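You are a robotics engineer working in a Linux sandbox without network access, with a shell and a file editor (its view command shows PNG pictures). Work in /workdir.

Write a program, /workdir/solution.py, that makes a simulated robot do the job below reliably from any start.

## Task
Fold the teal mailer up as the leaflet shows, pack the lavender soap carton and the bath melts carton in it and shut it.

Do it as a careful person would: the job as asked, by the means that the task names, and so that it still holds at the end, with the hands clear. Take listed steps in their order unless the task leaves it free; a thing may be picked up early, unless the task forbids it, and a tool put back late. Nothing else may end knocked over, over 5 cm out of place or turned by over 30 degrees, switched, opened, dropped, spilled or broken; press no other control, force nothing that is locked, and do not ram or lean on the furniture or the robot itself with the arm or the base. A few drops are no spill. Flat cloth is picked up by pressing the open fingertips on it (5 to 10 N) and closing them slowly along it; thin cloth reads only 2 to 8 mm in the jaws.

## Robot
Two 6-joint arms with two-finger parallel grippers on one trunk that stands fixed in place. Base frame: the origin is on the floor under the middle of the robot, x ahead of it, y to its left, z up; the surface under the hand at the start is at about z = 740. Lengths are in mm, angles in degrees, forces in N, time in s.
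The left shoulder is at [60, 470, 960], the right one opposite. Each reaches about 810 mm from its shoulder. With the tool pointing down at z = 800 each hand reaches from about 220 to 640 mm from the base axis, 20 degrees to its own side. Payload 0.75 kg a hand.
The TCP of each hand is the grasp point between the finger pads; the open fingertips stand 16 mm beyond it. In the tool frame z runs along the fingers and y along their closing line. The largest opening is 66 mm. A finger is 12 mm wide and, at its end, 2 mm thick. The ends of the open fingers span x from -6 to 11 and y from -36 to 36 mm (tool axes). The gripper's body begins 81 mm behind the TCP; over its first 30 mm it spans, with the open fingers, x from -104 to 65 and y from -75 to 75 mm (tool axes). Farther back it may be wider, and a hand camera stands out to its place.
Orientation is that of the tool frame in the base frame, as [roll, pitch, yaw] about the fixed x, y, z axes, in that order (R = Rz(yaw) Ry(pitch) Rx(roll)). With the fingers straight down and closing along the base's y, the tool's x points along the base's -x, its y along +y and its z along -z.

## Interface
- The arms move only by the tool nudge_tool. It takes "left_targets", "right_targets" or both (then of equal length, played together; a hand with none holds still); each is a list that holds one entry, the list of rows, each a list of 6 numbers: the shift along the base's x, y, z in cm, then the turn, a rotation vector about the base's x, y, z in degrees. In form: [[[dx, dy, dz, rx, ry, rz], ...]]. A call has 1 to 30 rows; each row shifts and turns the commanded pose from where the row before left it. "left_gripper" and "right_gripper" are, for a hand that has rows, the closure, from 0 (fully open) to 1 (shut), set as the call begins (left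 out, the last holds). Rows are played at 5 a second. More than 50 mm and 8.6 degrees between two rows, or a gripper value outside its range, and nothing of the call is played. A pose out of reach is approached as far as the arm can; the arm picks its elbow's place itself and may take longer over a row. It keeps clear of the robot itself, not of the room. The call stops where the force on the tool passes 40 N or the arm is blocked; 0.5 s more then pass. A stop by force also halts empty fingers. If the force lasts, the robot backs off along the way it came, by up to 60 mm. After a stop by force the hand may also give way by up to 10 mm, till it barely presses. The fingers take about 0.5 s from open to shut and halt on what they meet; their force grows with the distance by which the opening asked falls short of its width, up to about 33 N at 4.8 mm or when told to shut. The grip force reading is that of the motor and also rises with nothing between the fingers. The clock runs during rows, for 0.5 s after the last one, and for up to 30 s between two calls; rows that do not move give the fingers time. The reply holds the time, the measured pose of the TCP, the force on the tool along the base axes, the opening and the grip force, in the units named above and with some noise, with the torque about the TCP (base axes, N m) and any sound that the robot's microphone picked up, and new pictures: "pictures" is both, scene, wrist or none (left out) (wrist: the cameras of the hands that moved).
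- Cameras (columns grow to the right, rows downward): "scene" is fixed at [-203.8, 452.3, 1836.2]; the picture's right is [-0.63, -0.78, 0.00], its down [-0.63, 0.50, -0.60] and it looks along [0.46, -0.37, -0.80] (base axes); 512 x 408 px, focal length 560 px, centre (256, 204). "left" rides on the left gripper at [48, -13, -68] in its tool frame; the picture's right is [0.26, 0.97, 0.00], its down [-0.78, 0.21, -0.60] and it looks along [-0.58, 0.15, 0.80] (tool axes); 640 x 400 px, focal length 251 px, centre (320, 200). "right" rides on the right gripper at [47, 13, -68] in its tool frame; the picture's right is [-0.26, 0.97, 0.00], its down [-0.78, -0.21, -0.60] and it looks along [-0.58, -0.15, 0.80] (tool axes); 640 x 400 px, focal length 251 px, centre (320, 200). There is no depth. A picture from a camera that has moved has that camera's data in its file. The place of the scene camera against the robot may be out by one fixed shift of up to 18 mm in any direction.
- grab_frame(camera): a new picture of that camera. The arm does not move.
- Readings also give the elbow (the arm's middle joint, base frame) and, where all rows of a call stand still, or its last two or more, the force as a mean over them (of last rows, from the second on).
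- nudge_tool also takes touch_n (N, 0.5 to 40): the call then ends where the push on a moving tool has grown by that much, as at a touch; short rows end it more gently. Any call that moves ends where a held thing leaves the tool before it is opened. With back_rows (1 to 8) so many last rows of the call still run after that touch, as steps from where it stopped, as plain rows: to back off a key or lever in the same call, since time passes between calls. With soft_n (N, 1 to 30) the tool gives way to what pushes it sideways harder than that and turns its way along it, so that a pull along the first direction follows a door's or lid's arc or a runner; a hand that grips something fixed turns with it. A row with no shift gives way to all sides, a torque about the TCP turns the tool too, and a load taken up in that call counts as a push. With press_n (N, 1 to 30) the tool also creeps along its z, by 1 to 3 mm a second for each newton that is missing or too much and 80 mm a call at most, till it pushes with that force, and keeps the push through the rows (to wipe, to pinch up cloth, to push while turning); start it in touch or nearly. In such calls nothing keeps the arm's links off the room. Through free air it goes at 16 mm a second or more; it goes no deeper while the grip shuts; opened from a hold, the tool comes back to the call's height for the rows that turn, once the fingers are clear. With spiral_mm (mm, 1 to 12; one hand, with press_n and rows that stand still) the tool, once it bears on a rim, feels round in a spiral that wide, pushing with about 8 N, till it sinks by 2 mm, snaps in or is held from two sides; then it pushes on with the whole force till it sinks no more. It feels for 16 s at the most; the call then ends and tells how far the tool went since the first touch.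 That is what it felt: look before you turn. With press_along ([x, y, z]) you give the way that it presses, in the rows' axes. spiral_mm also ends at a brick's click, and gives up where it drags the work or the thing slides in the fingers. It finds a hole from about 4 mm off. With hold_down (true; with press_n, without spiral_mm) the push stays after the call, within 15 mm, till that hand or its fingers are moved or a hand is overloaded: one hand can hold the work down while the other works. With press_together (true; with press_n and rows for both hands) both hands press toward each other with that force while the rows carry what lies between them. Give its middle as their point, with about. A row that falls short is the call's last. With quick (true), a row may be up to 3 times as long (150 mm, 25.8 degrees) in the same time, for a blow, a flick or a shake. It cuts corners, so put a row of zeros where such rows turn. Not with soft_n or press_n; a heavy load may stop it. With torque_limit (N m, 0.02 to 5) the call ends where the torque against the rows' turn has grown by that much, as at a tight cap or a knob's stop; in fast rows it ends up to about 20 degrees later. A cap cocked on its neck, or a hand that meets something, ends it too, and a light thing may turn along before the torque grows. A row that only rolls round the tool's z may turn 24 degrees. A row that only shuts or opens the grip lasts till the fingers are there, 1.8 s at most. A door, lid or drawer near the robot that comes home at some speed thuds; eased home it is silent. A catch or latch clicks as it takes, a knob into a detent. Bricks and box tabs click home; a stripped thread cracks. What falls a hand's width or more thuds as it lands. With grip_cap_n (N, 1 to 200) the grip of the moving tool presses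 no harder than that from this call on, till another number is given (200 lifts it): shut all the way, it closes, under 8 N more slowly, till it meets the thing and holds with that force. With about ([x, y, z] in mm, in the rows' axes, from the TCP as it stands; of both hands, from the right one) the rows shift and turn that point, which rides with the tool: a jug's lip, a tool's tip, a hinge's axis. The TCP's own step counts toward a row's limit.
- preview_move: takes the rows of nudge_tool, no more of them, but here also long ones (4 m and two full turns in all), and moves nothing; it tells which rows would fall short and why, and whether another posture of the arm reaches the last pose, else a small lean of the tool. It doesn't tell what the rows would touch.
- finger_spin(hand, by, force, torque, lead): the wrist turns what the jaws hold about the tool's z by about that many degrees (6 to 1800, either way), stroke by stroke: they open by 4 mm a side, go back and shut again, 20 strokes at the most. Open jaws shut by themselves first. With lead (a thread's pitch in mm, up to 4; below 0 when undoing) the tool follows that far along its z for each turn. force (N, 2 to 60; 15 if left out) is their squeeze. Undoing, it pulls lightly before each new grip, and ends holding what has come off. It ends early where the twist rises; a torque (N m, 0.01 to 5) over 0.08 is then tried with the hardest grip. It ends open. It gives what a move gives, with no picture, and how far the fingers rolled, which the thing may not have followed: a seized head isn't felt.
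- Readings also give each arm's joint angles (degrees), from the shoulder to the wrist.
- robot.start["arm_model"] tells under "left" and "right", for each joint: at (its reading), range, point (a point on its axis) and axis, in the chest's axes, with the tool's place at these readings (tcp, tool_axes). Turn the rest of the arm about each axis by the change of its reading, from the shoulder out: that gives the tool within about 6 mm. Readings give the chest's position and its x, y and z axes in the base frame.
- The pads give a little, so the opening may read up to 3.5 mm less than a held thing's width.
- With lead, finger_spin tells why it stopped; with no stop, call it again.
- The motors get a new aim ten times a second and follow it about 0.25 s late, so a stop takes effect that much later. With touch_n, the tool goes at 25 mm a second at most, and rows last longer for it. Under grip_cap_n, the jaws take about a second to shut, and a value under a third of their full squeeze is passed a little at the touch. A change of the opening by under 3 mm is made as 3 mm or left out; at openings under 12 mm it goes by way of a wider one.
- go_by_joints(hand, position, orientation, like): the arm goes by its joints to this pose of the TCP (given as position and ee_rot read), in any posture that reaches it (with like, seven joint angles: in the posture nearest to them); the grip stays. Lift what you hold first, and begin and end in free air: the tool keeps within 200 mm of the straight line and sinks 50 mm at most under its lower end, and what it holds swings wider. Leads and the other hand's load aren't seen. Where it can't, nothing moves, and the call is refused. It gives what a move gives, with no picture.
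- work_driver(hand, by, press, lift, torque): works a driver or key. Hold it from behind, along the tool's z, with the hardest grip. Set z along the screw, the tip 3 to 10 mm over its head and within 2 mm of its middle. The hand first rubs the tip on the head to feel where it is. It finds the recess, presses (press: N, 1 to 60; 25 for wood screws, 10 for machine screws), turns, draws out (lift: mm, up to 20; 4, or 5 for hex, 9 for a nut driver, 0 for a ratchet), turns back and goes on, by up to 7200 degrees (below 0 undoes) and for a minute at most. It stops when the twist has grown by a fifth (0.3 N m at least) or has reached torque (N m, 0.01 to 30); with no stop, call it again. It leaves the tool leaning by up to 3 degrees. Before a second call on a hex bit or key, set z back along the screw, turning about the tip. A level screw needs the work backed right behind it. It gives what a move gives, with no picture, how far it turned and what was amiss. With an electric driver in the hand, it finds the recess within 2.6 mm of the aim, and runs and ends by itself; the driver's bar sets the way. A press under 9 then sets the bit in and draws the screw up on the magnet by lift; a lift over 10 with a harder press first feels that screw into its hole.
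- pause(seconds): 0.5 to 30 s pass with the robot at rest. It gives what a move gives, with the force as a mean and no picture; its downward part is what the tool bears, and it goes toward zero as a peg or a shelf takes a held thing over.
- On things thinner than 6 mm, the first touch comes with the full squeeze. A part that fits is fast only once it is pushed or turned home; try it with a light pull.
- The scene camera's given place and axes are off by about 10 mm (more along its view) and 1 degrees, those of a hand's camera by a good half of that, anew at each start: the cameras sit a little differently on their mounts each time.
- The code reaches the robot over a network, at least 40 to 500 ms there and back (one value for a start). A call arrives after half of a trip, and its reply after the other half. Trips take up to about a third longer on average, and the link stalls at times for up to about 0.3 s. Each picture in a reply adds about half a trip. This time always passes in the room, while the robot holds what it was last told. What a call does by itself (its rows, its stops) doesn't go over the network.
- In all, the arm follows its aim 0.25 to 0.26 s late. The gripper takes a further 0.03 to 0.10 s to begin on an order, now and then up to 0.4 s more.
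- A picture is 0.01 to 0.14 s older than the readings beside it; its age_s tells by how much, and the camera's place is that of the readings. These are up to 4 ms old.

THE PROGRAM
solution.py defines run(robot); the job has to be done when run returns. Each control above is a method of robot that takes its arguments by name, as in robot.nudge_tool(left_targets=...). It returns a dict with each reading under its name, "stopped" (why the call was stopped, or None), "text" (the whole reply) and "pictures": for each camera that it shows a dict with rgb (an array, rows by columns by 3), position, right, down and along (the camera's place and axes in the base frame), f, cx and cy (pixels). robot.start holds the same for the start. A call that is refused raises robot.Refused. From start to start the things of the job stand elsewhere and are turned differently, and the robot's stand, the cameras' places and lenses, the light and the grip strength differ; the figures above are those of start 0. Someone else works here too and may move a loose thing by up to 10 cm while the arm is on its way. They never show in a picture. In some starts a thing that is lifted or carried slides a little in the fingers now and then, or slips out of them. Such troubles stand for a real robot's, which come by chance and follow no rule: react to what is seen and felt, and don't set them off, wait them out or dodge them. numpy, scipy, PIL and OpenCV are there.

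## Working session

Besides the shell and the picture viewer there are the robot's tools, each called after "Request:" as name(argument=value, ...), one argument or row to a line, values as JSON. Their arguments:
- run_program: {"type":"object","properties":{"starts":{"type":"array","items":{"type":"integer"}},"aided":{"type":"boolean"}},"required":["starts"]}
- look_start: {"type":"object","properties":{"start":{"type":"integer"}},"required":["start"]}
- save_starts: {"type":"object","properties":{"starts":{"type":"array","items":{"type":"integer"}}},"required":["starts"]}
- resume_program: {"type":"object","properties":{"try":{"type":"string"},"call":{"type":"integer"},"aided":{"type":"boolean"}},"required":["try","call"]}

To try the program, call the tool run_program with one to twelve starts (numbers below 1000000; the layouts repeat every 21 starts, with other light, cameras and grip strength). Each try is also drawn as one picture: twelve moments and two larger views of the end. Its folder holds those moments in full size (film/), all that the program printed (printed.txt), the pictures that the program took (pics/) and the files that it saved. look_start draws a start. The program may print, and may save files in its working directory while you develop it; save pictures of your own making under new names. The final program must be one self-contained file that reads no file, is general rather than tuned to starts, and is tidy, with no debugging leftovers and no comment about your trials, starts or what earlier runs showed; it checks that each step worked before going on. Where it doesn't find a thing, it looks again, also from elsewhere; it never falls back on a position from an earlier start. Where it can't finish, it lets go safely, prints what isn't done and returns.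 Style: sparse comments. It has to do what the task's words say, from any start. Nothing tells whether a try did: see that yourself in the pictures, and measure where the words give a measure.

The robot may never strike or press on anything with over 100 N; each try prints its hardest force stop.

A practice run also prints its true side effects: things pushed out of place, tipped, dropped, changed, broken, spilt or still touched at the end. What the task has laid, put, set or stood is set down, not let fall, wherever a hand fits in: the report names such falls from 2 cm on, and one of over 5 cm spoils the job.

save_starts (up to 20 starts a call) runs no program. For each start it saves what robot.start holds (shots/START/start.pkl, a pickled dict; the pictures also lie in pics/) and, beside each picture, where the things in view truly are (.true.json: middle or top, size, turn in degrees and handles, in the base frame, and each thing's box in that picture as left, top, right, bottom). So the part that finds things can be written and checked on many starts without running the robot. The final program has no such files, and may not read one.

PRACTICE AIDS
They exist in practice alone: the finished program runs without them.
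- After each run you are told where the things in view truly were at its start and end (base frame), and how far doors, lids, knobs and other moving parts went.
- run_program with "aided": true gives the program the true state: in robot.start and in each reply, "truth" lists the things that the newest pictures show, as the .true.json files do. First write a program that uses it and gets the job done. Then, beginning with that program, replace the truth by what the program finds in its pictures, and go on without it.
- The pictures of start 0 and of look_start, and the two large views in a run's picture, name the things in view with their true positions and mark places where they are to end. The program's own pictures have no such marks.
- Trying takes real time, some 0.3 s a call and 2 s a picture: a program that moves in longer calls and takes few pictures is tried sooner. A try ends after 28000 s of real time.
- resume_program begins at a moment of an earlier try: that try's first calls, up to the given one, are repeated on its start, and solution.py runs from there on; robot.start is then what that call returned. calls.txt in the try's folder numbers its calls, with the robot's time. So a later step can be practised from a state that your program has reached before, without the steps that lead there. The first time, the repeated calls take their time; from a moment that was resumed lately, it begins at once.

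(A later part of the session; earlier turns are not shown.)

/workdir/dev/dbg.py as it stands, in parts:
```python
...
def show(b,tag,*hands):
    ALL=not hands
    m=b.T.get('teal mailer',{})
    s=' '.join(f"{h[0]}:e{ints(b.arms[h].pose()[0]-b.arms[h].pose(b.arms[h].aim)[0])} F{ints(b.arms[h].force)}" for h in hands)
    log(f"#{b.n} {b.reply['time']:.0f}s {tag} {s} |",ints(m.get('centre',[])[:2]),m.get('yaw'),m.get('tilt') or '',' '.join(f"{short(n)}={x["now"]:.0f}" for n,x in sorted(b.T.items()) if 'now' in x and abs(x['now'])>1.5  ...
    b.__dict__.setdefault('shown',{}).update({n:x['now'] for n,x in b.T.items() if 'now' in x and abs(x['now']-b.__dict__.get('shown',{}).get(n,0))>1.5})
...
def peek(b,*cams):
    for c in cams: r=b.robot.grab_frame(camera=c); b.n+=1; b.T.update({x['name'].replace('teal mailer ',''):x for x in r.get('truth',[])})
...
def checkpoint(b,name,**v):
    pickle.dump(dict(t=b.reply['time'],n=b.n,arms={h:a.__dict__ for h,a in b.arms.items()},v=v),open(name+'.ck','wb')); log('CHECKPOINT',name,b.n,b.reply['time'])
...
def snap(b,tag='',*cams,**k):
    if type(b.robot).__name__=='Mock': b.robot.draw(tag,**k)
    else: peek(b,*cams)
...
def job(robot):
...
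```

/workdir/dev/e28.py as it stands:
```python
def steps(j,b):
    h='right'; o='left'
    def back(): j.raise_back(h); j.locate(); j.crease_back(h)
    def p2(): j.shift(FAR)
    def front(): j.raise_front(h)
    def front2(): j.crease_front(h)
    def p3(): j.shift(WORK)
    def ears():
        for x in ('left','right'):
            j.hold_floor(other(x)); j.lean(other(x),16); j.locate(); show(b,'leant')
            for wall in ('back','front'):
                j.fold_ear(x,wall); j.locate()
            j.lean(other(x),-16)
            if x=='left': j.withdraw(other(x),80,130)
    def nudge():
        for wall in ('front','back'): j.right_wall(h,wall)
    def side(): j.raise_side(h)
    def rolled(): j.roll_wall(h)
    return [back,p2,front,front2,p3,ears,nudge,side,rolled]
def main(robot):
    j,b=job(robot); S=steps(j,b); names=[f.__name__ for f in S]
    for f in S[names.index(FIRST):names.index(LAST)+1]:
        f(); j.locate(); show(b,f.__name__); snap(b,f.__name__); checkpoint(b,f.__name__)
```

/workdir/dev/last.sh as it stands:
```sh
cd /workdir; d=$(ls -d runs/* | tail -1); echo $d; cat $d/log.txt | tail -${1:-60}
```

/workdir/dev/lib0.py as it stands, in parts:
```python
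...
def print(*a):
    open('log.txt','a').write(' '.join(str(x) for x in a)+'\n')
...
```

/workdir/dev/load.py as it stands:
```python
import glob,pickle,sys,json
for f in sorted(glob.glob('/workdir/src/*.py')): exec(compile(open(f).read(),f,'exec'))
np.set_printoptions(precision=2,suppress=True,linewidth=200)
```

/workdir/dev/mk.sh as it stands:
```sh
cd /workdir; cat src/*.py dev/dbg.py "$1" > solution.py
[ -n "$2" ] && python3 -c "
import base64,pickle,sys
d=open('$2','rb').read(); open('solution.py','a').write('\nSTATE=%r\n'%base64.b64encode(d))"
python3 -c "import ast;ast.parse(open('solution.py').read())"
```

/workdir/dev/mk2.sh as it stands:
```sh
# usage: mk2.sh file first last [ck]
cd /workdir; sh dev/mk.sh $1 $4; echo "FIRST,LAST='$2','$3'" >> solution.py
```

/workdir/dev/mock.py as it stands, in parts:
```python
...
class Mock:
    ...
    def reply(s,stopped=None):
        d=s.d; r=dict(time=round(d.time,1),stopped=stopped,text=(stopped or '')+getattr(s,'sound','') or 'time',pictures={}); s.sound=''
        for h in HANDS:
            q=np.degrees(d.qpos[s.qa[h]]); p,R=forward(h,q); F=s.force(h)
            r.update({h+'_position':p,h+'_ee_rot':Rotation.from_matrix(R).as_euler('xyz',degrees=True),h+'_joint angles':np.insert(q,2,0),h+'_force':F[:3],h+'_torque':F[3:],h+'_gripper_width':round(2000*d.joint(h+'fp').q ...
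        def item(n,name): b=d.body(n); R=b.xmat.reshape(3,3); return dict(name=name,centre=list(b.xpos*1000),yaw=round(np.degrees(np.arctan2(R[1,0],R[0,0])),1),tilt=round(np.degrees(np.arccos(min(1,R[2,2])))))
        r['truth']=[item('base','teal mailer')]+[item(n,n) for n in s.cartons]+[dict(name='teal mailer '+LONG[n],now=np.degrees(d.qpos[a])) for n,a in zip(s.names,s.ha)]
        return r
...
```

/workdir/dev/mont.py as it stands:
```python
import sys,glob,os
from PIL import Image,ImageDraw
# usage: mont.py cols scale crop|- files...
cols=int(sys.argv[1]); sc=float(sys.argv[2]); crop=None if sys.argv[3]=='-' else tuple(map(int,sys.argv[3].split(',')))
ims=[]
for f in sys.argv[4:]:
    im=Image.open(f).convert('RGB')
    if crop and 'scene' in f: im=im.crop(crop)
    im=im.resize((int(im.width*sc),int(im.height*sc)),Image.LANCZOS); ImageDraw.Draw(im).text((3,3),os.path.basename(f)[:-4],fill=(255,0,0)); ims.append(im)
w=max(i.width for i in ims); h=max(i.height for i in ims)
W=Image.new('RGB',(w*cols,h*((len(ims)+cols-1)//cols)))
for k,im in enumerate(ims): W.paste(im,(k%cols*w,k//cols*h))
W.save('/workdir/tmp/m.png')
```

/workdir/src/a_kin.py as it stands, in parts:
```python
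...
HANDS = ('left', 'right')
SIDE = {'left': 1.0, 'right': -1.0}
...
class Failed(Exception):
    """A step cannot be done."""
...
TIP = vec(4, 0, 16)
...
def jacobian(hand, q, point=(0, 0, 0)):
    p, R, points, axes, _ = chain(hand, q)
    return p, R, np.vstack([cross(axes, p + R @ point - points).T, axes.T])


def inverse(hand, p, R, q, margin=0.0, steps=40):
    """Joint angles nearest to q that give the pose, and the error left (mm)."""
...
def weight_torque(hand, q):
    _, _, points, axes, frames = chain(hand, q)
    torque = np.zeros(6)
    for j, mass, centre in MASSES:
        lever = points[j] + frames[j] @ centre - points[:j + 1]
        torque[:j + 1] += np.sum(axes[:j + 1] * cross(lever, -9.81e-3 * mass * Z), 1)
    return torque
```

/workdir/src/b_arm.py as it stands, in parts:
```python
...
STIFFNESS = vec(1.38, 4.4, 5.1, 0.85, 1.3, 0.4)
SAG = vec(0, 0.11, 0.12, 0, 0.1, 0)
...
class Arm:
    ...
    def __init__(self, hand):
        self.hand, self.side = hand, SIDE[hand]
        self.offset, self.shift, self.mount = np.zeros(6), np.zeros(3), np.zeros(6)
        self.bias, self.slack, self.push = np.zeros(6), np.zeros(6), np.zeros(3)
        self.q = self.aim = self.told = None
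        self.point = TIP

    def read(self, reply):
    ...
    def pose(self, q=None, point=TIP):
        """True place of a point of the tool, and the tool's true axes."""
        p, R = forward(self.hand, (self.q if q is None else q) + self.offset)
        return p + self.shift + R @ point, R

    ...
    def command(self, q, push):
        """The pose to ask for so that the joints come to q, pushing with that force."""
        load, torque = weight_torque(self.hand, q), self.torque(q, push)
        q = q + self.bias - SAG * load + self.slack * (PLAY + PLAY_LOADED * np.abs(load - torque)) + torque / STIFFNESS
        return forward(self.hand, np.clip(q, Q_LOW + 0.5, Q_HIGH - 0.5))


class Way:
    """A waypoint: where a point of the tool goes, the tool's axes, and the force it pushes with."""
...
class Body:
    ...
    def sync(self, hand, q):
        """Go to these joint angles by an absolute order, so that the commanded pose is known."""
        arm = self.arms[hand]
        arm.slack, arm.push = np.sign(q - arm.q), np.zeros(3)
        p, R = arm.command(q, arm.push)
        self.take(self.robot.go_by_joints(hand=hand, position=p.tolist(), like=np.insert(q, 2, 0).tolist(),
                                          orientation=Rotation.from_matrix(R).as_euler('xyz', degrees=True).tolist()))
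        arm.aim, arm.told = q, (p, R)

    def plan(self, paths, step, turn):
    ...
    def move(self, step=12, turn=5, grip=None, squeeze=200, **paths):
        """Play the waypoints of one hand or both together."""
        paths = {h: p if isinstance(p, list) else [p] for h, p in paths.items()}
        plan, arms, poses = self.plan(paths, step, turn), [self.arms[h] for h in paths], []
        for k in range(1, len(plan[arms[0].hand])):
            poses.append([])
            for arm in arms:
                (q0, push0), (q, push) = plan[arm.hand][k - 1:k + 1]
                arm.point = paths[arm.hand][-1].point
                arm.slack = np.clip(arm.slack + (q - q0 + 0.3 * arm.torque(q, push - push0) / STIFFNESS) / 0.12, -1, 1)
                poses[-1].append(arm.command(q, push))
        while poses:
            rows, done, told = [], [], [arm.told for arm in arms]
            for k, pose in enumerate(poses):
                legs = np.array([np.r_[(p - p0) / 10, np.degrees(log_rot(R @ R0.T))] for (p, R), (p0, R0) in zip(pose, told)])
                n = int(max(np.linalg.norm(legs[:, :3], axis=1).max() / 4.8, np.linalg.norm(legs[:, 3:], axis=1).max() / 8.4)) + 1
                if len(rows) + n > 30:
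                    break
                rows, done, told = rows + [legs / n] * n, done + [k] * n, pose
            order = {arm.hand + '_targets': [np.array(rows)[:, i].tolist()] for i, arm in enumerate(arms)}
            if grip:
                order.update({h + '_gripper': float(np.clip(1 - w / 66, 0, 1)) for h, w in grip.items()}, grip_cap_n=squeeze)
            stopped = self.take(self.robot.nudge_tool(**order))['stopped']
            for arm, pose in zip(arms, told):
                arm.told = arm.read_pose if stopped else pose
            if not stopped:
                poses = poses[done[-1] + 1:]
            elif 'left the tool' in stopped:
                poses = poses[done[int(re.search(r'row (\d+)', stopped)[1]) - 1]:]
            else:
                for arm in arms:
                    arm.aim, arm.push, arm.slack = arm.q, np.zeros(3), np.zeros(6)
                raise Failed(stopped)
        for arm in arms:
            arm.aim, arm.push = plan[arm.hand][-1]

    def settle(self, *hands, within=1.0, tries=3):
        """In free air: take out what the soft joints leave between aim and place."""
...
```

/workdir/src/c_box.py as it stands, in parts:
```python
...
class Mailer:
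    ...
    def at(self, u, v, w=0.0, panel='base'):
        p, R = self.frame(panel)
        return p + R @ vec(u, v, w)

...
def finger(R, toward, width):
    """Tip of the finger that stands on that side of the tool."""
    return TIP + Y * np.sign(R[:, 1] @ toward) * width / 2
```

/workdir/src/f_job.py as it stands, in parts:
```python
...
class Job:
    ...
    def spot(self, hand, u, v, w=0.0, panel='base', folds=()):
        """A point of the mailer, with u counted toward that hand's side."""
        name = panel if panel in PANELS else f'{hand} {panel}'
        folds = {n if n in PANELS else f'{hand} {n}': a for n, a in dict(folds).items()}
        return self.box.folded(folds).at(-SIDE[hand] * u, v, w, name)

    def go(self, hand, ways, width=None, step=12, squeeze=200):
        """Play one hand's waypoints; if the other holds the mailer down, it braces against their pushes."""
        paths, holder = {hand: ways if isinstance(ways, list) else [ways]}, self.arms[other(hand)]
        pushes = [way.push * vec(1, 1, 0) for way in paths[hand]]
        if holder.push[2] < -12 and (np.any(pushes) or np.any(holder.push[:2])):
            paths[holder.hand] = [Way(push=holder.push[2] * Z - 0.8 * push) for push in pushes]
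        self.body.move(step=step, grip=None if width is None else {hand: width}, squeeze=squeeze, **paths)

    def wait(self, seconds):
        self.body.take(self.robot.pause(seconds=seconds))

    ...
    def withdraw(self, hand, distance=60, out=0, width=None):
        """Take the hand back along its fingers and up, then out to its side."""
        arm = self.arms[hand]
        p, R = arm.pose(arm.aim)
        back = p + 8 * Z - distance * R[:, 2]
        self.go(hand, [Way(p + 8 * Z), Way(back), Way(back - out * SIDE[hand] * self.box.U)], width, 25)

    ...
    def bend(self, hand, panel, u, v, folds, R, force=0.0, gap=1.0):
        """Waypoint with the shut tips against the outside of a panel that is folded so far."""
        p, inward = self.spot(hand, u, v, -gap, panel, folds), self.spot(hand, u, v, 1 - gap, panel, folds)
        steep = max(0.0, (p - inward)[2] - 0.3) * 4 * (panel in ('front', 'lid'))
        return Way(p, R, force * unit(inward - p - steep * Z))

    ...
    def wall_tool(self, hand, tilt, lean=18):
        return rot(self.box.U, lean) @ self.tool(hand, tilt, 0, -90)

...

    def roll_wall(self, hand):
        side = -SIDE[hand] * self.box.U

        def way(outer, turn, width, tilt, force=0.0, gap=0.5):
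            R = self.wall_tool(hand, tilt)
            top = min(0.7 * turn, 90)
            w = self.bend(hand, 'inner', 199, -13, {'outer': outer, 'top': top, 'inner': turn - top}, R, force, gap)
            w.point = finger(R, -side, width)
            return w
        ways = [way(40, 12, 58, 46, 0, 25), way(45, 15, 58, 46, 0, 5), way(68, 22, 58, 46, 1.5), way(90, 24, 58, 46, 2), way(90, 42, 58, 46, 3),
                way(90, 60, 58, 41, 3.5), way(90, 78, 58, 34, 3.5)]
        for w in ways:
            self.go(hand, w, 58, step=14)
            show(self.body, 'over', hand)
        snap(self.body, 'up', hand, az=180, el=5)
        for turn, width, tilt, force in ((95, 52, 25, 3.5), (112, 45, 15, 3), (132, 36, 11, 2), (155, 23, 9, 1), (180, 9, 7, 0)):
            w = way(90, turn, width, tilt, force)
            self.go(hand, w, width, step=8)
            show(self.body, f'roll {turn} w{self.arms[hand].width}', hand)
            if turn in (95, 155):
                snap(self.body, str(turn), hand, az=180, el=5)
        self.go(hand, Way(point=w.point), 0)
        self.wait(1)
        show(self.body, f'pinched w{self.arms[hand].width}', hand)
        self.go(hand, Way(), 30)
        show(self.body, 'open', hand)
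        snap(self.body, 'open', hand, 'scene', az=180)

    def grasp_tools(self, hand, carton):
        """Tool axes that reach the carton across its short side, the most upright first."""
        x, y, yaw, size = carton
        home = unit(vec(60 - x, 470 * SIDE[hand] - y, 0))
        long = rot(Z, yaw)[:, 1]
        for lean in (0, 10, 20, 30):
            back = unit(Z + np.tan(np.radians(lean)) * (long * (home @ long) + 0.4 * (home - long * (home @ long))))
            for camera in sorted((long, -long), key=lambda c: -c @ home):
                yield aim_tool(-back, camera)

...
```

```bash
cd /workdir && ls runs/048_start15/pics | tail -14; python3 dev/mont.py 2 1 - $(ls runs/048_start15/pics/*right.png | tail -4)
```

```text
306_scene.json
306_scene.png
314_right.json
314_right.png
316_right.json
316_right.png
321_right.json
321_right.png
326_right.json
326_right.png
327_scene.json
327_scene.png
328_scene.json
328_scene.png
```

View /workdir/tmp/m.png

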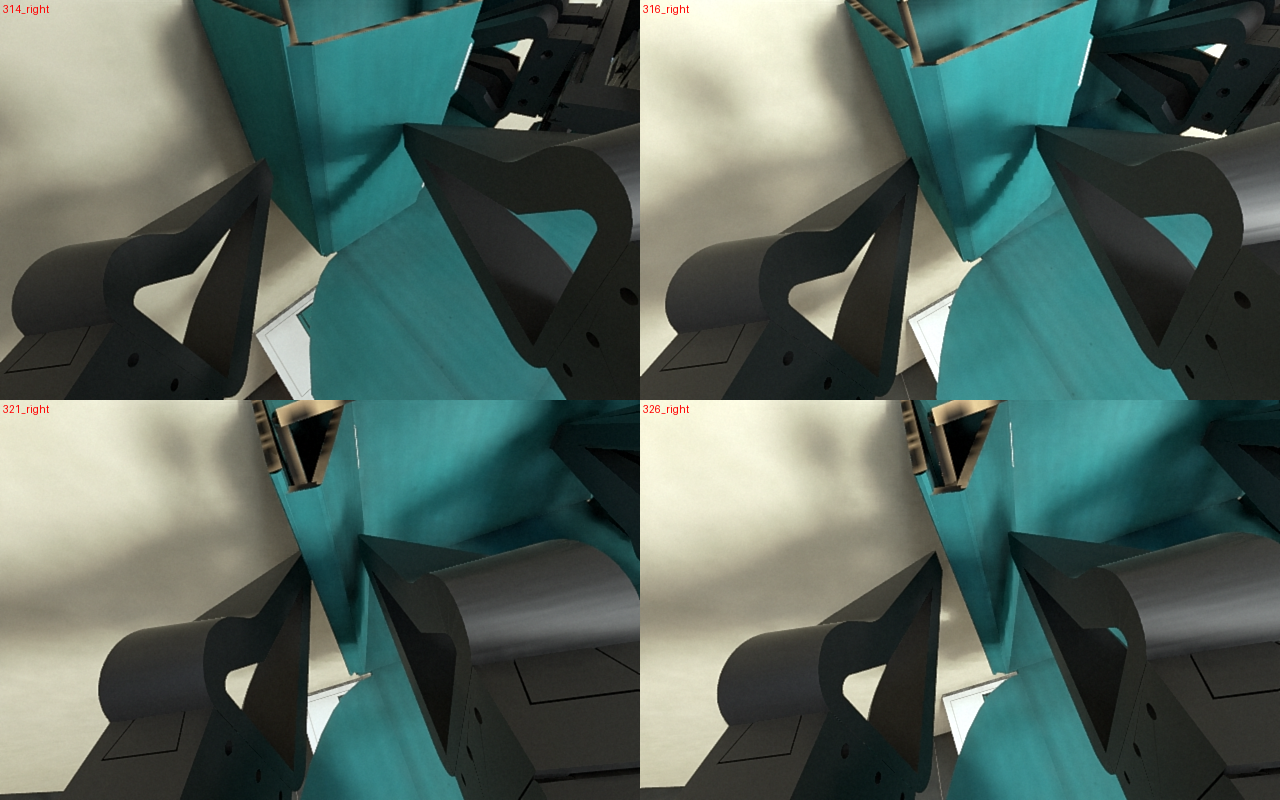

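View /workdir/runs/048_start15/film.png

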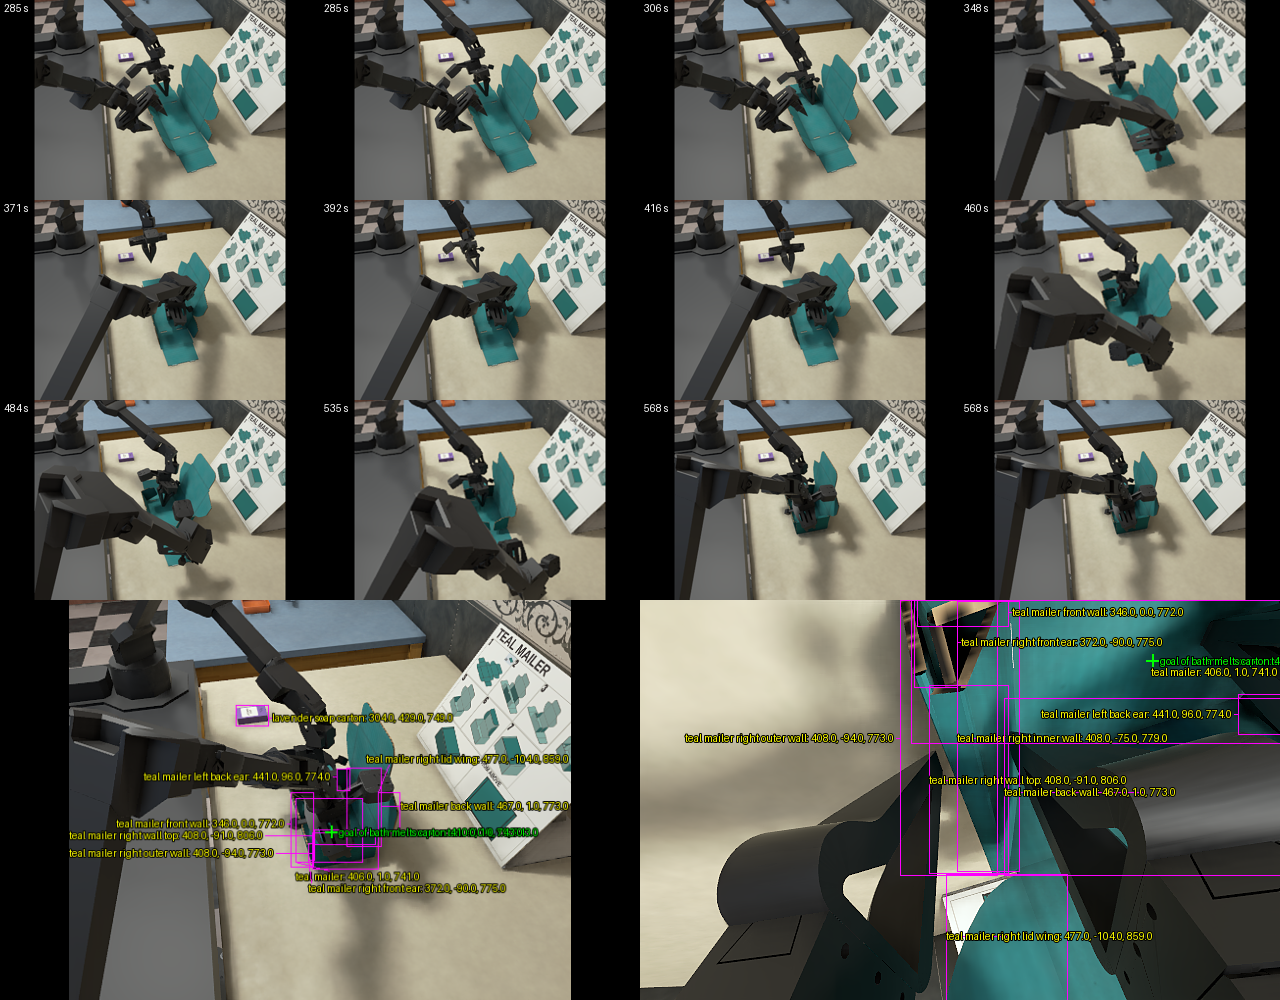

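```bash
cd /workdir && cat > dev/e35.py <<'E'
def main(robot):
    j,b=job(robot); h='right'; a=b.arms[h]
    def sh(t): show(b,f'{t} w{a.width} g{b.reply[h+"_grip_force"]} {(a.pose()[0]-j.box.at(0,0))@j.box.R}',h)
    sh('start')
    for w in (24,14):
        R=j.wall_tool(h,3); j.go(h,Way(j.spot(h,84,-8,w),R),36,step=6); b.settle(h); sh('low')
        j.go(h,Way(j.spot(h,89,-8,w)),0); j.wait(1); sh('pinch'); peek(b,'right')
        j.go(h,Way(j.spot(h,84,-8,w)),36); sh('open'); peek(b,'right')
        if b.T['right inner wall']['now']+b.T['right wall top']['now']>172: break
    checkpoint(b,'latched')
E
sh dev/mk.sh dev/e35.py runs/048_start15/rolled.ck
```

```text
(no output)
```

Request:
resume_program(
  try="048_start15",
  call=285,
  aided=true,
)

```text
start 15: the program ran to its end; ended at 585 s after 18 calls; force stops 0; side effects: gift box is still touched; gift box right inner is still touched; picture: runs/049_start15/film.png
truly, at the start (base frame, mm): teal mailer middle [348.0, 19.0, 741.0], turned -96.0 degrees; lavender soap carton middle [535.0, 204.0, 749.0], turned 55.0 degrees; teal mailer inside top [352.0, 19.0, 743.0], turned -96.0 degrees; bath melts carton middle [442.0, -269.0, 749.0], turned -25.0 degrees; teal mailer right inner wall middle [327.0, -174.0, 741.0], turned to 0.0 degrees (shut 90.0, open 0.0); teal mailer right wall top middle [330.0, -140.0, 741.0], turned to 0.0 degrees (shut 90.0, open 0.0); teal mailer right outer wall middle [334.0, -105.0, 741.0], turned to -0.0 degrees (shut 90.0, open 0.0); teal mailer right front ear middle [249.0, -86.0, 741.0], turned to -0.0 degrees (shut 90.0, open 0.0); teal mailer right back ear middle [422.0, -105.0, 741.0], turned to 0.0 degrees (shut 90.0, open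 0.0); teal mailer front wall middle [261.0, 29.0, 741.0], turned to 0.0 degrees (shut 90.0, open 0.0); teal mailer right lid wing middle [510.0, -105.0, 741.0], turned to 0.0 degrees (shut 90.0, open 0.0); teal mailer back wall middle [436.0, 9.0, 741.0], turned to -0.0 degrees (shut 90.0, open 0.0); teal mailer lid middle [521.0, 0.0, 741.0], turned to -0.0 degrees (shut 90.0, open 0.0); teal mailer left front ear middle [275.0, 143.0, 741.0], turned to -0.0 degrees (shut 90.0, open 0.0); teal mailer left outer wall middle [362.0, 143.0, 741.0], turned to -0.0 degrees (shut 90.0, open 0.0)
truly, at the end (base frame, mm): teal mailer middle [408.0, 2.0, 741.0], turned -89.0 degrees; lavender soap carton middle [304.0, 429.0, 749.0], turned 90.0 degrees; teal mailer inside top [412.0, 2.0, 743.0], turned -89.0 degrees; bath melts carton middle [299.0, -430.0, 749.0], turned -90.0 degrees; teal mailer right inner wall middle [410.0, -74.0, 780.0], turned to 94.3 degrees (shut 90.0, open 0.0); teal mailer right outer wall middle [410.0, -92.0, 773.0], turned to 88.5 degrees (shut 90.0, open 0.0); teal mailer right front ear middle [375.0, -89.0, 775.0], turned to 89.2 degrees (shut 90.0, open 0.0); teal mailer right wall top middle [410.0, -90.0, 806.0], turned to 62.6 degrees (shut 90.0, open 0.0); teal mailer right back ear middle [446.0, -88.0, 775.0], turned to 89.2 degrees (shut 90.0, open 0.0); teal mailer left front ear middle [370.0, 94.0, 775.0], turned to 82.0 degrees (shut 90.0, open 0.0); teal mailer left back ear middle [442.0, 97.0, 774.0], turned to 79.3 degrees (shut 90.0, open 0.0); teal mailer front wall middle [348.0, 0.0, 772.0], turned to 82.3 degrees (shut 90.0, open 0.0); teal mailer back wall middle [469.0, 3.0, 773.0], turned to 82.8 degrees (shut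 90.0, open 0.0); teal mailer left outer wall middle [406.0, 127.0, 742.0], turned to 0.0 degrees (shut 90.0, open 0.0); teal mailer left wall top middle [405.0, 162.0, 742.0], turned to -0.1 degrees (shut 90.0, open 0.0); teal mailer right lid wing middle [480.0, -102.0, 859.0], turned to 2.0 degrees (shut 90.0, open 0.0)
truly, parts that move: teal mailer right inner wall turns from 90 (shut) to 0 (open) degrees: 0 at the start, 0 to 111.5 on the way, 94.3 at the end; teal mailer right wall top turns from 90 (shut) to 0 (open) degrees: 0 at the start, -0.1 to 75.4 on the way, 62.6 at the end; teal mailer right outer wall turns from 90 (shut) to 0 (open) degrees: -0 at the start, -0 to 91 on the way, 88.5 at the end; teal mailer right front ear turns from 90 (shut) to 0 (open) degrees: -0 at the start, -8.2 to 144.5 on the way, 89.2 at the end; teal mailer right back ear turns from 90 (shut) to 0 (open) degrees: 0 at the start, -8.8 to 143 on the way, 89.2 at the end; teal mailer front wall turns from 90 (shut) to 0 (open) degrees: 0 at the start, 0 to 138.9 on the way, 82.3 at the end; teal mailer right lid wing turns from 90 (shut) to 0 (open) degrees: 0 at the start, 0 to 15.3 on the way, 2 at the end; teal mailer back wall turns from 90 (shut) to 0 (open) degrees: -0 at the start, -0 to 88.8 on the way, 82.8 at the end
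```

```bash
cd /workdir && sh dev/last.sh 100
```

```text
runs/049_start15
   ! 0 taken
#286 568s start w30.1 g0.2 [89.4 -6.2 35.7] r:e7,3,7 F0,0,1 | 406,1 -89.0  BW=83 FW=82 LBE=79 LFE=82 RBE=89 RFE=89 RIW=87 RLW=2 ROW=88 RWT=68 
#289 572s low w37.0 g0.1 [84.3 -8.  24.4] r:e0,0,0 F-1,0,1 | 406,1 -89.0  RWT=66 
#291 575s pinch w8.5 g29.8 [91.4 -6.  22.4] r:e2,-2,-2 F4,4,-2 | 408,2 -89.0  RIW=112 ROW=90 RWT=68 
#293 576s open w36.6 g0.0 [83.2 -6.6 25.5] r:e1,1,1 F-2,-3,1 | 408,1 -89.0  RIW=90 ROW=88 RWT=62 
#298 580s low w36.6 g0.6 [83.5 -8.6 12.9] r:e-1,0,-1 F2,4,-2 | 408,1 -89.0  RIW=96 
#300 583s pinch w8.5 g30.3 [91.1 -7.5 11.8] r:e1,-2,-2 F2,4,0 | 408,2 -89.0  RIW=111 ROW=90 RWT=69 
#302 584s open w36.6 g0.3 [82.6 -7.4 15.2] r:e1,1,1 F-2,-2,2 | 408,2 -89.0  RIW=94 RWT=63 
CHECKPOINT latched 303 584.4
```

```bash
cd /workdir && cat > dev/e35.py <<'E'
def main(robot):
    j,b=job(robot); h='right'; a=b.arms[h]
    def sh(t): show(b,f'{t} w{a.width} g{b.reply[h+"_grip_force"]} {(a.pose()[0]-j.box.at(0,0))@j.box.R}',h)
    sh('start')
    j.go(h,Way(j.spot(h,85,-8,22),j.wall_tool(h,8)),36,step=6); sh('low')
    j.go(h,Way(j.spot(h,89,-8,22)),0); j.wait(1); sh('pinch')
    j.withdraw('left',80,130)
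    j.go(h,Way(push=-6*Z)); sh('down')
    for t in (2,-4,-10,-16):
        j.go(h,Way(R=j.wall_tool(h,t),push=-8*Z)); sh(t)
    peek(b,'right')
    j.go(h,Way()); j.go(h,Way(R=j.wall_tool(h,0)),36); sh('open'); peek(b,'right')
    checkpoint(b,'latched')
E
sh dev/mk.sh dev/e35.py runs/048_start15/rolled.ck
```

```text
(no output)
```

Request:
resume_program(
  try="048_start15",
  call=285,
  aided=true,
)

```text
start 15: the program ran to its end; ended at 585 s after 14 calls; force stops 0; side effects: gift box right inner is still touched; picture: runs/050_start15/film.png
truly, at the start (base frame, mm): teal mailer middle [348.0, 19.0, 741.0], turned -96.0 degrees; lavender soap carton middle [535.0, 204.0, 749.0], turned 55.0 degrees; teal mailer inside top [352.0, 19.0, 743.0], turned -96.0 degrees; bath melts carton middle [442.0, -269.0, 749.0], turned -25.0 degrees; teal mailer right inner wall middle [327.0, -174.0, 741.0], turned to 0.0 degrees (shut 90.0, open 0.0); teal mailer right wall top middle [330.0, -140.0, 741.0], turned to 0.0 degrees (shut 90.0, open 0.0); teal mailer right outer wall middle [334.0, -105.0, 741.0], turned to -0.0 degrees (shut 90.0, open 0.0); teal mailer right front ear middle [249.0, -86.0, 741.0], turned to -0.0 degrees (shut 90.0, open 0.0); teal mailer right back ear middle [422.0, -105.0, 741.0], turned to 0.0 degrees (shut 90.0, open 0.0); teal mailer front wall middle [261.0, 29.0, 741.0], turned to 0.0 degrees (shut 90.0, open 0.0); teal mailer right lid wing middle [510.0, -105.0, 741.0], turned to 0.0 degrees (shut 90.0, open 0.0); teal mailer back wall middle [436.0, 9.0, 741.0], turned to -0.0 degrees (shut 90.0, open 0.0); teal mailer lid middle [521.0, 0.0, 741.0], turned to -0.0 degrees (shut 90.0,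 open 0.0); teal mailer left front ear middle [275.0, 143.0, 741.0], turned to -0.0 degrees (shut 90.0, open 0.0); teal mailer left outer wall middle [362.0, 143.0, 741.0], turned to -0.0 degrees (shut 90.0, open 0.0)
truly, at the end (base frame, mm): teal mailer middle [407.0, 1.0, 741.0], turned -91.0 degrees; lavender soap carton middle [304.0, 429.0, 749.0], turned 90.0 degrees; teal mailer inside top [411.0, 1.0, 743.0], turned -91.0 degrees; teal mailer right inner wall middle [406.0, -71.0, 783.0], turned to 86.7 degrees (shut 90.0, open 0.0); teal mailer right wall top middle [405.0, -92.0, 806.0], turned to 59.6 degrees (shut 90.0, open 0.0); teal mailer right outer wall middle [405.0, -94.0, 773.0], turned to 87.5 degrees (shut 90.0, open 0.0); teal mailer right front ear middle [370.0, -89.0, 775.0], turned to 89.0 degrees (shut 90.0, open 0.0); teal mailer right back ear middle [441.0, -90.0, 775.0], turned to 89.0 degrees (shut 90.0, open 0.0); teal mailer front wall middle [346.0, 2.0, 772.0], turned to 82.6 degrees (shut 90.0, open 0.0); teal mailer right lid wing middle [475.0, -106.0, 859.0], turned to 2.0 degrees (shut 90.0, open 0.0); teal mailer back wall middle [467.0, 0.0, 773.0], turned to 82.6 degrees (shut 90.0, open 0.0); teal mailer left inner wall middle [410.0, 195.0, 742.0], turned to 0.1 degrees (shut 90.0, open 0.0); teal mailer left lid wing middle [480.0, 105.0, 859.0], turned to -0.0 degrees (shut 90.0, open 0.0); teal mailer left front ear middle [372.0, 95.0, 775.0], turned to 82.0 degrees (shut 90.0, open 0.0); teal mailer left outer wall middle [409.0, 126.0, 742.0], turned to 0.0 degrees (shut 90.0, open 0.0); teal mailer left back ear middle [444.0, 95.0, 775.0], turned to 79.3 degrees (shut 90.0, open 0.0)
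truly, parts that move: teal mailer right inner wall turns from 90 (shut) to 0 (open) degrees: 0 at the start, 0 to 110.1 on the way, 86.7 at the end; teal mailer right wall top turns from 90 (shut) to 0 (open) degrees: 0 at the start, 0 to 76.4 on the way, 59.6 at the end; teal mailer right outer wall turns from 90 (shut) to 0 (open) degrees: -0 at the start, -0 to 90.4 on the way, 87.5 at the end; teal mailer right front ear turns from 90 (shut) to 0 (open) degrees: -0 at the start, -0 to 90 on the way, 89 at the end; teal mailer right back ear turns from 90 (shut) to 0 (open) degrees: 0 at the start, 0 to 90 on the way, 89 at the end; teal mailer front wall turns from 90 (shut) to 0 (open) degrees: 0 at the start, 0 to 82.7 on the way, 82.6 at the end; teal mailer right lid wing turns from 90 (shut) to 0 (open) degrees: 0 at the start, 0 to 2 on the way, 2 at the end; teal mailer back wall turns from 90 (shut) to 0 (open) degrees: -0 at the start, -0 to 83 on the way, 82.6 at the end
```

```bash
cd /workdir && sh dev/last.sh 100
```

```text
runs/050_start15
   ! 0 taken
#286 568s start w30.1 g0.2 [89.4 -6.2 35.7] r:e7,3,7 F0,0,1 | 406,1 -89.0  BW=83 FW=82 LBE=79 LFE=82 RBE=89 RFE=89 RIW=87 RLW=2 ROW=88 RWT=68 
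#287 570s low w34.3 g1.7 [80.2 -4.1 35.3] r:e4,5,13 F-3,-3,4 | 406,1 -89.0  RIW=80 RWT=62 
#289 573s pinch w11.7 g28.6 [89.4 -1.9 32.2] r:e6,0,10 F4,2,-2 | 407,2 -89.0  RIW=105 RWT=70 
#291 578s down w9.7 g22.3 [89.6 -2.9 32.9] r:e5,-1,11 F0,-1,10 | 405,5 -88.0 5 RIW=109 
#292 579s 2 w8.5 g19.4 [86.9 -3.2 32.7] r:e5,2,11 F-1,-3,6 | 406,6 -89.0 1  
#293 580s -4 w8.5 g19.5 [86.1 -4.4 32.1] r:e4,3,10 F0,-3,6 | 406,7 -90.0  ROW=90 RWT=72 
#294 581s -10 w9.7 g22.5 [84.3 -5.9 31.6] r:e2,5,10 F-2,-4,6 | 407,9 -91.0  RIW=106 RWT=75 
#295 582s -16 w11.7 g29.3 [79.9 -7.4 34.1] r:e0,9,12 F-2,-5,7 | 407,14 -93.0 1 RWT=76 
#298 585s open w35.6 g0.2 [82.1 -6.3 34.4] r:e2,7,12 F3,3,-1 | 407,1 -91.0  RIW=87 ROW=88 RWT=60 
CHECKPOINT latched 299 584.6
```

```bash
cd /workdir && cat > dev/e35.py <<'E'
def main(robot):
    j,b=job(robot); h='right'; a=b.arms[h]
    def sh(t): show(b,f'{t} w{a.width} g{b.reply[h+"_grip_force"]} {(a.pose()[0]-j.box.at(0,0))@j.box.R} top {b.T["right wall top"]["now"]} inner {b.T["right inner wall"]["now"]} walls {b.T["front wall"]["now"]} {b.T["back wall"]["now"]}',h)
    sh('start')
    for f in (8,14):
        j.go(h,Way(j.spot(h,86,-8,48),j.wall_tool(h,0)),30,step=6); b.settle(h); sh('low')
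        j.go(h,Way(j.spot(h,89.5,-8,48)),0,squeeze=f); j.wait(1); sh('pinch')
        for z in (44,38,32,26,20):
            j.go(h,Way(j.spot(h,89.5,-8,z),push=-1.3*f*Z)); sh(z)
        peek(b,'right')
        j.go(h,Way(j.spot(h,86,-8,22)),30); sh('open'); peek(b,'right')
        if b.T['right inner wall']['now']+b.T['right wall top']['now']>172: break
    checkpoint(b,'latched')
E
sh dev/mk.sh dev/e35.py runs/048_start15/rolled.ck
```

```text
(no output)
```

Request:
resume_program(
  try="048_start15",
  call=285,
  aided=true,
)

```text
start 15: the program ran to its end; ended at 597 s after 28 calls; force stops 0; side effects: gift box is still touched; gift box right inner is still touched; picture: runs/051_start15/film.png
truly, at the start (base frame, mm): teal mailer middle [348.0, 19.0, 741.0], turned -96.0 degrees; lavender soap carton middle [535.0, 204.0, 749.0], turned 55.0 degrees; teal mailer inside top [352.0, 19.0, 743.0], turned -96.0 degrees; bath melts carton middle [442.0, -269.0, 749.0], turned -25.0 degrees; teal mailer right inner wall middle [327.0, -174.0, 741.0], turned to 0.0 degrees (shut 90.0, open 0.0); teal mailer right wall top middle [330.0, -140.0, 741.0], turned to 0.0 degrees (shut 90.0, open 0.0); teal mailer right outer wall middle [334.0, -105.0, 741.0], turned to -0.0 degrees (shut 90.0, open 0.0); teal mailer right front ear middle [249.0, -86.0, 741.0], turned to -0.0 degrees (shut 90.0, open 0.0); teal mailer right back ear middle [422.0, -105.0, 741.0], turned to 0.0 degrees (shut 90.0, open 0.0); teal mailer front wall middle [261.0, 29.0, 741.0], turned to 0.0 degrees (shut 90.0, open 0.0); teal mailer right lid wing middle [510.0, -105.0, 741.0], turned to 0.0 degrees (shut 90.0, open 0.0); teal mailer back wall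 middle [436.0, 9.0, 741.0], turned to -0.0 degrees (shut 90.0, open 0.0); teal mailer lid middle [521.0, 0.0, 741.0], turned to -0.0 degrees (shut 90.0, open 0.0); teal mailer left front ear middle [275.0, 143.0, 741.0], turned to -0.0 degrees (shut 90.0, open 0.0); teal mailer left outer wall middle [362.0, 143.0, 741.0], turned to -0.0 degrees (shut 90.0, open 0.0)
truly, at the end (base frame, mm): teal mailer middle [407.0, 0.0, 741.0], turned -89.0 degrees; lavender soap carton middle [304.0, 429.0, 749.0], turned 90.0 degrees; teal mailer inside top [411.0, 0.0, 743.0], turned -89.0 degrees; teal mailer right outer wall middle [408.0, -94.0, 773.0], turned to 89.2 degrees (shut 90.0, open 0.0); teal mailer right inner wall middle [408.0, -80.0, 778.0], turned to 103.6 degrees (shut 90.0, open 0.0); teal mailer right front ear middle [372.0, -91.0, 775.0], turned to 89.3 degrees (shut 90.0, open 0.0); teal mailer right wall top middle [408.0, -91.0, 806.0], turned to 62.4 degrees (shut 90.0, open 0.0); teal mailer right back ear middle [444.0, -89.0, 774.0], turned to 89.4 degrees (shut 90.0, open 0.0); teal mailer left front ear middle [369.0, 93.0, 775.0], turned to 82.1 degrees (shut 90.0, open 0.0); teal mailer left back ear middle [441.0, 95.0, 774.0], turned to 79.4 degrees (shut 90.0, open 0.0); teal mailer front wall middle [346.0, -1.0, 772.0], turned to 82.2 degrees (shut 90.0, open 0.0); teal mailer back wall middle [467.0, 1.0, 773.0], turned to 82.9 degrees (shut 90.0, open 0.0); teal mailer left outer wall middle [405.0, 125.0, 742.0], turned to 0.1 degrees (shut 90.0, open 0.0); teal mailer right lid wing middle [478.0, -104.0, 859.0], turned to 2.0 degrees (shut 90.0, open 0.0); teal mailer lid middle [477.0, 1.0, 859.0], turned to 1.1 degrees (shut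 90.0, open 0.0); teal mailer left lid wing middle [475.0, 107.0, 859.0], turned to -0.0 degrees (shut 90.0, open 0.0)
truly, parts that move: teal mailer right inner wall turns from 90 (shut) to 0 (open) degrees: 0 at the start, 0 to 117.1 on the way, 103.6 at the end; teal mailer right wall top turns from 90 (shut) to 0 (open) degrees: 0 at the start, 0 to 72.8 on the way, 62.4 at the end; teal mailer right outer wall turns from 90 (shut) to 0 (open) degrees: -0 at the start, -0 to 90.4 on the way, 89.2 at the end; teal mailer right front ear turns from 90 (shut) to 0 (open) degrees: -0 at the start, -0 to 90.1 on the way, 89.3 at the end; teal mailer right back ear turns from 90 (shut) to 0 (open) degrees: 0 at the start, 0 to 90 on the way, 89.4 at the end; teal mailer front wall turns from 90 (shut) to 0 (open) degrees: 0 at the start, 0 to 82.8 on the way, 82.2 at the end; teal mailer right lid wing turns from 90 (shut) to 0 (open) degrees: 0 at the start, 0 to 2 on the way, 2 at the end; teal mailer back wall turns from 90 (shut) to 0 (open) degrees: -0 at the start, -0 to 83 on the way, 82.9 at the end
```

```bash
cd /workdir && sh dev/last.sh 100
```

```text
runs/051_start15
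   ! 0 taken
#286 568s start w30.1 g0.2 [89.4 -6.2 35.7] top 68.5 inner 87.2 walls 82.2 83.0 r:e7,3,7 F0,0,1 | 406,1 -89.0  BW=83 FW=82 LBE=79 LFE=82 RBE=89 RFE=89 RIW=87 RLW=2 ROW=88 RWT=68 
#289 572s low w30.1 g0.3 [85.6 -7.9 48.8] top 59.9 inner 78.7 walls 81.8 83.0 r:e0,0,1 F0,1,1 | 407,1 -89.0  RIW=79 ROW=87 RWT=60 
#291 575s pinch w9.0 g4.4 [92.2 -9.1 47.2] top 66.6 inner 112.9 walls 82.0 83.0 r:e-1,-3,-1 F1,1,0 | 407,1 -89.0  RIW=113 ROW=90 RWT=67 
#292 576s 44 w9.2 g6.1 [92.6 -8.7 41.3] top 69.2 inner 110.8 walls 82.3 83.0 r:e-1,-3,-3 F1,0,9 | 407,1 -89.0  RIW=111 RWT=69 
#293 577s 38 w9.2 g6.2 [92.7 -8.8 36.7] top 69.6 inner 110.4 walls 82.4 83.0 r:e-1,-3,-1 F0,1,9 | 407,1 -89.0   
#294 578s 32 w9.4 g5.7 [92.7 -8.7 30.7] top 70.7 inner 109.3 walls 82.6 83.0 r:e-1,-3,-1 F1,2,10 | 407,1 -89.0   
#295 578s 26 w9.4 g6.0 [92.7 -8.9 24.3] top 71.9 inner 108.2 walls 82.7 83.0 r:e-1,-3,-2 F1,1,9 | 407,0 -89.0  RIW=108 RWT=72 
#296 579s 20 w9.4 g6.3 [92.7 -9.  18.4] top 72.8 inner 107.3 walls 82.8 83.0 r:e-1,-3,-2 F0,0,9 | 407,0 -89.0   
#298 581s open w30.4 g0.4 [ 90.3 -11.   17.2] top 64.9 inner 101.3 walls 82.8 83.0 r:e-3,-4,-5 F-3,-2,-3 | 407,0 -89.0  RIW=101 RWT=65 
#303 586s low w28.3 g0.3 [86.1 -7.7 48.6] top 54.2 inner 87.0 walls 82.0 83.0 r:e0,0,1 F-1,-2,2 | 407,0 -89.0  RIW=87 ROW=87 RWT=54 
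#305 589s pinch w8.3 g16.9 [92.5 -8.3 47.2] top 62.7 inner 117.0 walls 81.9 83.0 r:e0,-3,-1 F1,2,0 | 407,0 -89.0  RIW=117 ROW=90 RWT=63 
#306 591s 44 w8.3 g17.4 [92.6 -7.7 47.1] top 62.6 inner 117.1 walls 81.9 83.0 r:e0,-3,3 F0,-2,22 | 407,0 -89.0   
#307 592s 38 w8.5 g17.9 [92.6 -7.7 46.2] top 66.3 inner 113.6 walls 82.0 83.0 r:e0,-3,8 F-2,-4,26 | 407,0 -89.0  RIW=114 RWT=66 
#308 593s 32 w9.0 g18.5 [92.3 -7.1 44.1] top 67.2 inner 112.7 walls 82.0 83.0 r:e1,-3,12 F-6,-6,28 | 407,0 -89.0   
#309 594s 26 w9.2 g19.0 [92.5 -6.1 39. ] top 67.9 inner 112.1 walls 82.1 83.0 r:e2,-3,13 F-4,-4,29 | 407,0 -89.0  RWT=68 
#310 594s 20 w9.2 g19.7 [92.6 -5.1 33.8] top 68.6 inner 111.4 walls 82.2 83.0 r:e3,-3,14 F-4,-7,31 | 407,0 -89.0  RIW=111 
#312 596s open w29.9 g1.0 [89.9 -9.4 16.8] top 62.4 inner 103.6 walls 82.2 82.9 r:e-1,-4,-5 F0,-1,-4 | 407,0 -89.0  RIW=104 RWT=62 
CHECKPOINT latched 313 596.5
```

```bash
cd /workdir && cat > tmp/chk.py <<'E'
exec(open('/workdir/dev/load.py').read())
np.set_printoptions(precision=2,suppress=True,linewidth=200)
D=[]
for run,n in (('048',999),('046',999),('038',95)):
    L=pickle.load(open(f'runs/{run}_start15/moves.pkl','rb'))
    if run=='048': L=L[:-5]
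    for m in L[:n]:
        for h in HANDS:
            r=m[h]
            if not r['moved']: continue
            qc,e=inverse(h,*r['told'],r['q']); J=jacobian(h,r['q'])[2]
            tq=-(J[:3].T@r['F']/1000+J[3:].T@np.array(r['T']))
            D.append((qc-r['q'],tq,weight_torque(h,r['q']),J))
d,tq,w=(np.array([x[i] for x in D]) for i in range(3)); J=np.array([x[3] for x in D])
est=tq/STIFFNESS-SAG*w
for j in range(6):
    A=np.c_[tq[:,j],w[:,j]]; c=np.linalg.lstsq(A,d[:,j],rcond=None)[0]; print(j,c,1/STIFFNESS[j],-SAG[j],np.std(d[:,j]-A@c),np.std(d[:,j]-est[:,j]))
e=np.einsum('nij,nj->ni',J[:,:3],np.radians(d-est)); print(e.mean(0),e.std(0))
E
python3 tmp/chk.py
```

```text
0 [0.7 0. ] 0.7246376811594204 -0.0 0.3530624533255464 0.35478418926751454
1 [ 0.25 -0.09] 0.22727272727272727 -0.11 0.5064855544470491 0.5398033084727419
2 [ 0.24 -0.08] 0.19607843137254904 -0.12 0.2888529789986514 0.3265122785221225
3 [ 0.88 -0.73] 1.1764705882352942 -0.0 0.3327719232851043 0.45288311408147236
4 [ 0.47 -0.12] 0.7692307692307692 -0.1 0.2954931865613187 0.4253547058662433
5 [1.33 1.35] 2.5 -0.0 0.43626707875123916 0.44195286663135147
[-1.75  0.45 -3.15] [3.15 2.87 4.61]
```

```bash
cd /workdir && python3 - <<'E'
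s=open('src/b_arm.py').read()
old=s[s.index("            for arm, pose in zip(arms, told):\n                arm.told = arm.read_pose"):s.index("        for arm in arms:\n            arm.aim, arm.push = plan")]
new='''            for arm, pose in zip(arms, told):
                arm.told = pose
                if stopped:
                    arm.slack, arm.adrift = np.zeros(6), True
                    arm.told = arm.command(arm.q, np.zeros(3))
            if not stopped:
                poses = poses[done[-1] + 1:]
            elif 'left the tool' in stopped:
                poses = poses[done[int(re.search(r'row (\\d+)', stopped)[1]) - 1]:]
            else:
                for arm in arms:
                    arm.aim, arm.push = arm.q, np.zeros(3)
                raise Failed(stopped)
'''
s=s.replace(old,new)
s=s.replace("        self.point = TIP\n","        self.point, self.adrift = TIP, True\n")
s=s.replace("        arm.aim, arm.told = q, (p, R)\n","        arm.aim, arm.told, arm.adrift = q, (p, R), False\n")
open('src/b_arm.py','w').write(s)
s=open('src/f_job.py').read()
a=s.index("    def roll_wall(self"); b=s.index("    def grasp_tools(self")
new='''    def roll_wall(self, hand):
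        """Roll the side wall over the ears, pressing close to the narrow top so that its stiffer crease folds too."""
        side = -SIDE[hand] * self.box.U

        def way(outer, turn, u, width, tilt, force=0.0, gap=0.5):
            R = self.wall_tool(hand, tilt)
            top = min(0.72 * turn, 91)
            w = self.bend(hand, 'inner', u, -13, {'outer': outer, 'top': top, 'inner': turn - top}, R, force, gap)
            w.point = finger(R, -side, width)
            return w
        for w in (way(40, 12, 180, 40, 46, 0, 25), way(45, 15, 180, 40, 46, 0, 5), way(68, 22, 178, 40, 46, 1.5), way(90, 24, 177, 40, 46, 3),
                  way(90, 45, 177, 40, 44, 6), way(90, 65, 176, 40, 38, 8), way(90, 85, 176, 40, 32, 9)):
            self.go(hand, w, 40, step=14)
            show(self.body, 'over', hand)
        snap(self.body, 'up', hand, az=180, el=5)
        for turn, u, width, tilt, force in ((102, 176, 30, 25, 9), (120, 177, 25, 18, 8), (138, 182, 25, 11, 5), (156, 192, 22, 4, 2), (172, 200, 14, 0, 0)):
            w = way(90, turn, u, width, tilt, force)
            self.go(hand, w, width, step=8)
            show(self.body, f'roll {turn} w{self.arms[hand].width}', hand)
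            if turn in (120, 156):
                snap(self.body, str(turn), hand, az=180, el=5)
        self.go(hand, Way(self.spot(hand, 89.7, -13, 22), self.wall_tool(hand, -2)), 8, squeeze=12)
        show(self.body, f'shut w{self.arms[hand].width}', hand)
        self.go(hand, Way(), 0)
        self.wait(1)
        show(self.body, f'pinched w{self.arms[hand].width}', hand)
        self.go(hand, Way(), 30)
        show(self.body, 'open', hand)
        snap(self.body, 'open', hand, 'scene', az=180)

'''
open('src/f_job.py','w').write(s[:a]+new+s[b:])
E
sh dev/mk2.sh dev/e28.py rolled rolled runs/048_start15/side.ck
```

```text
(no output)
```

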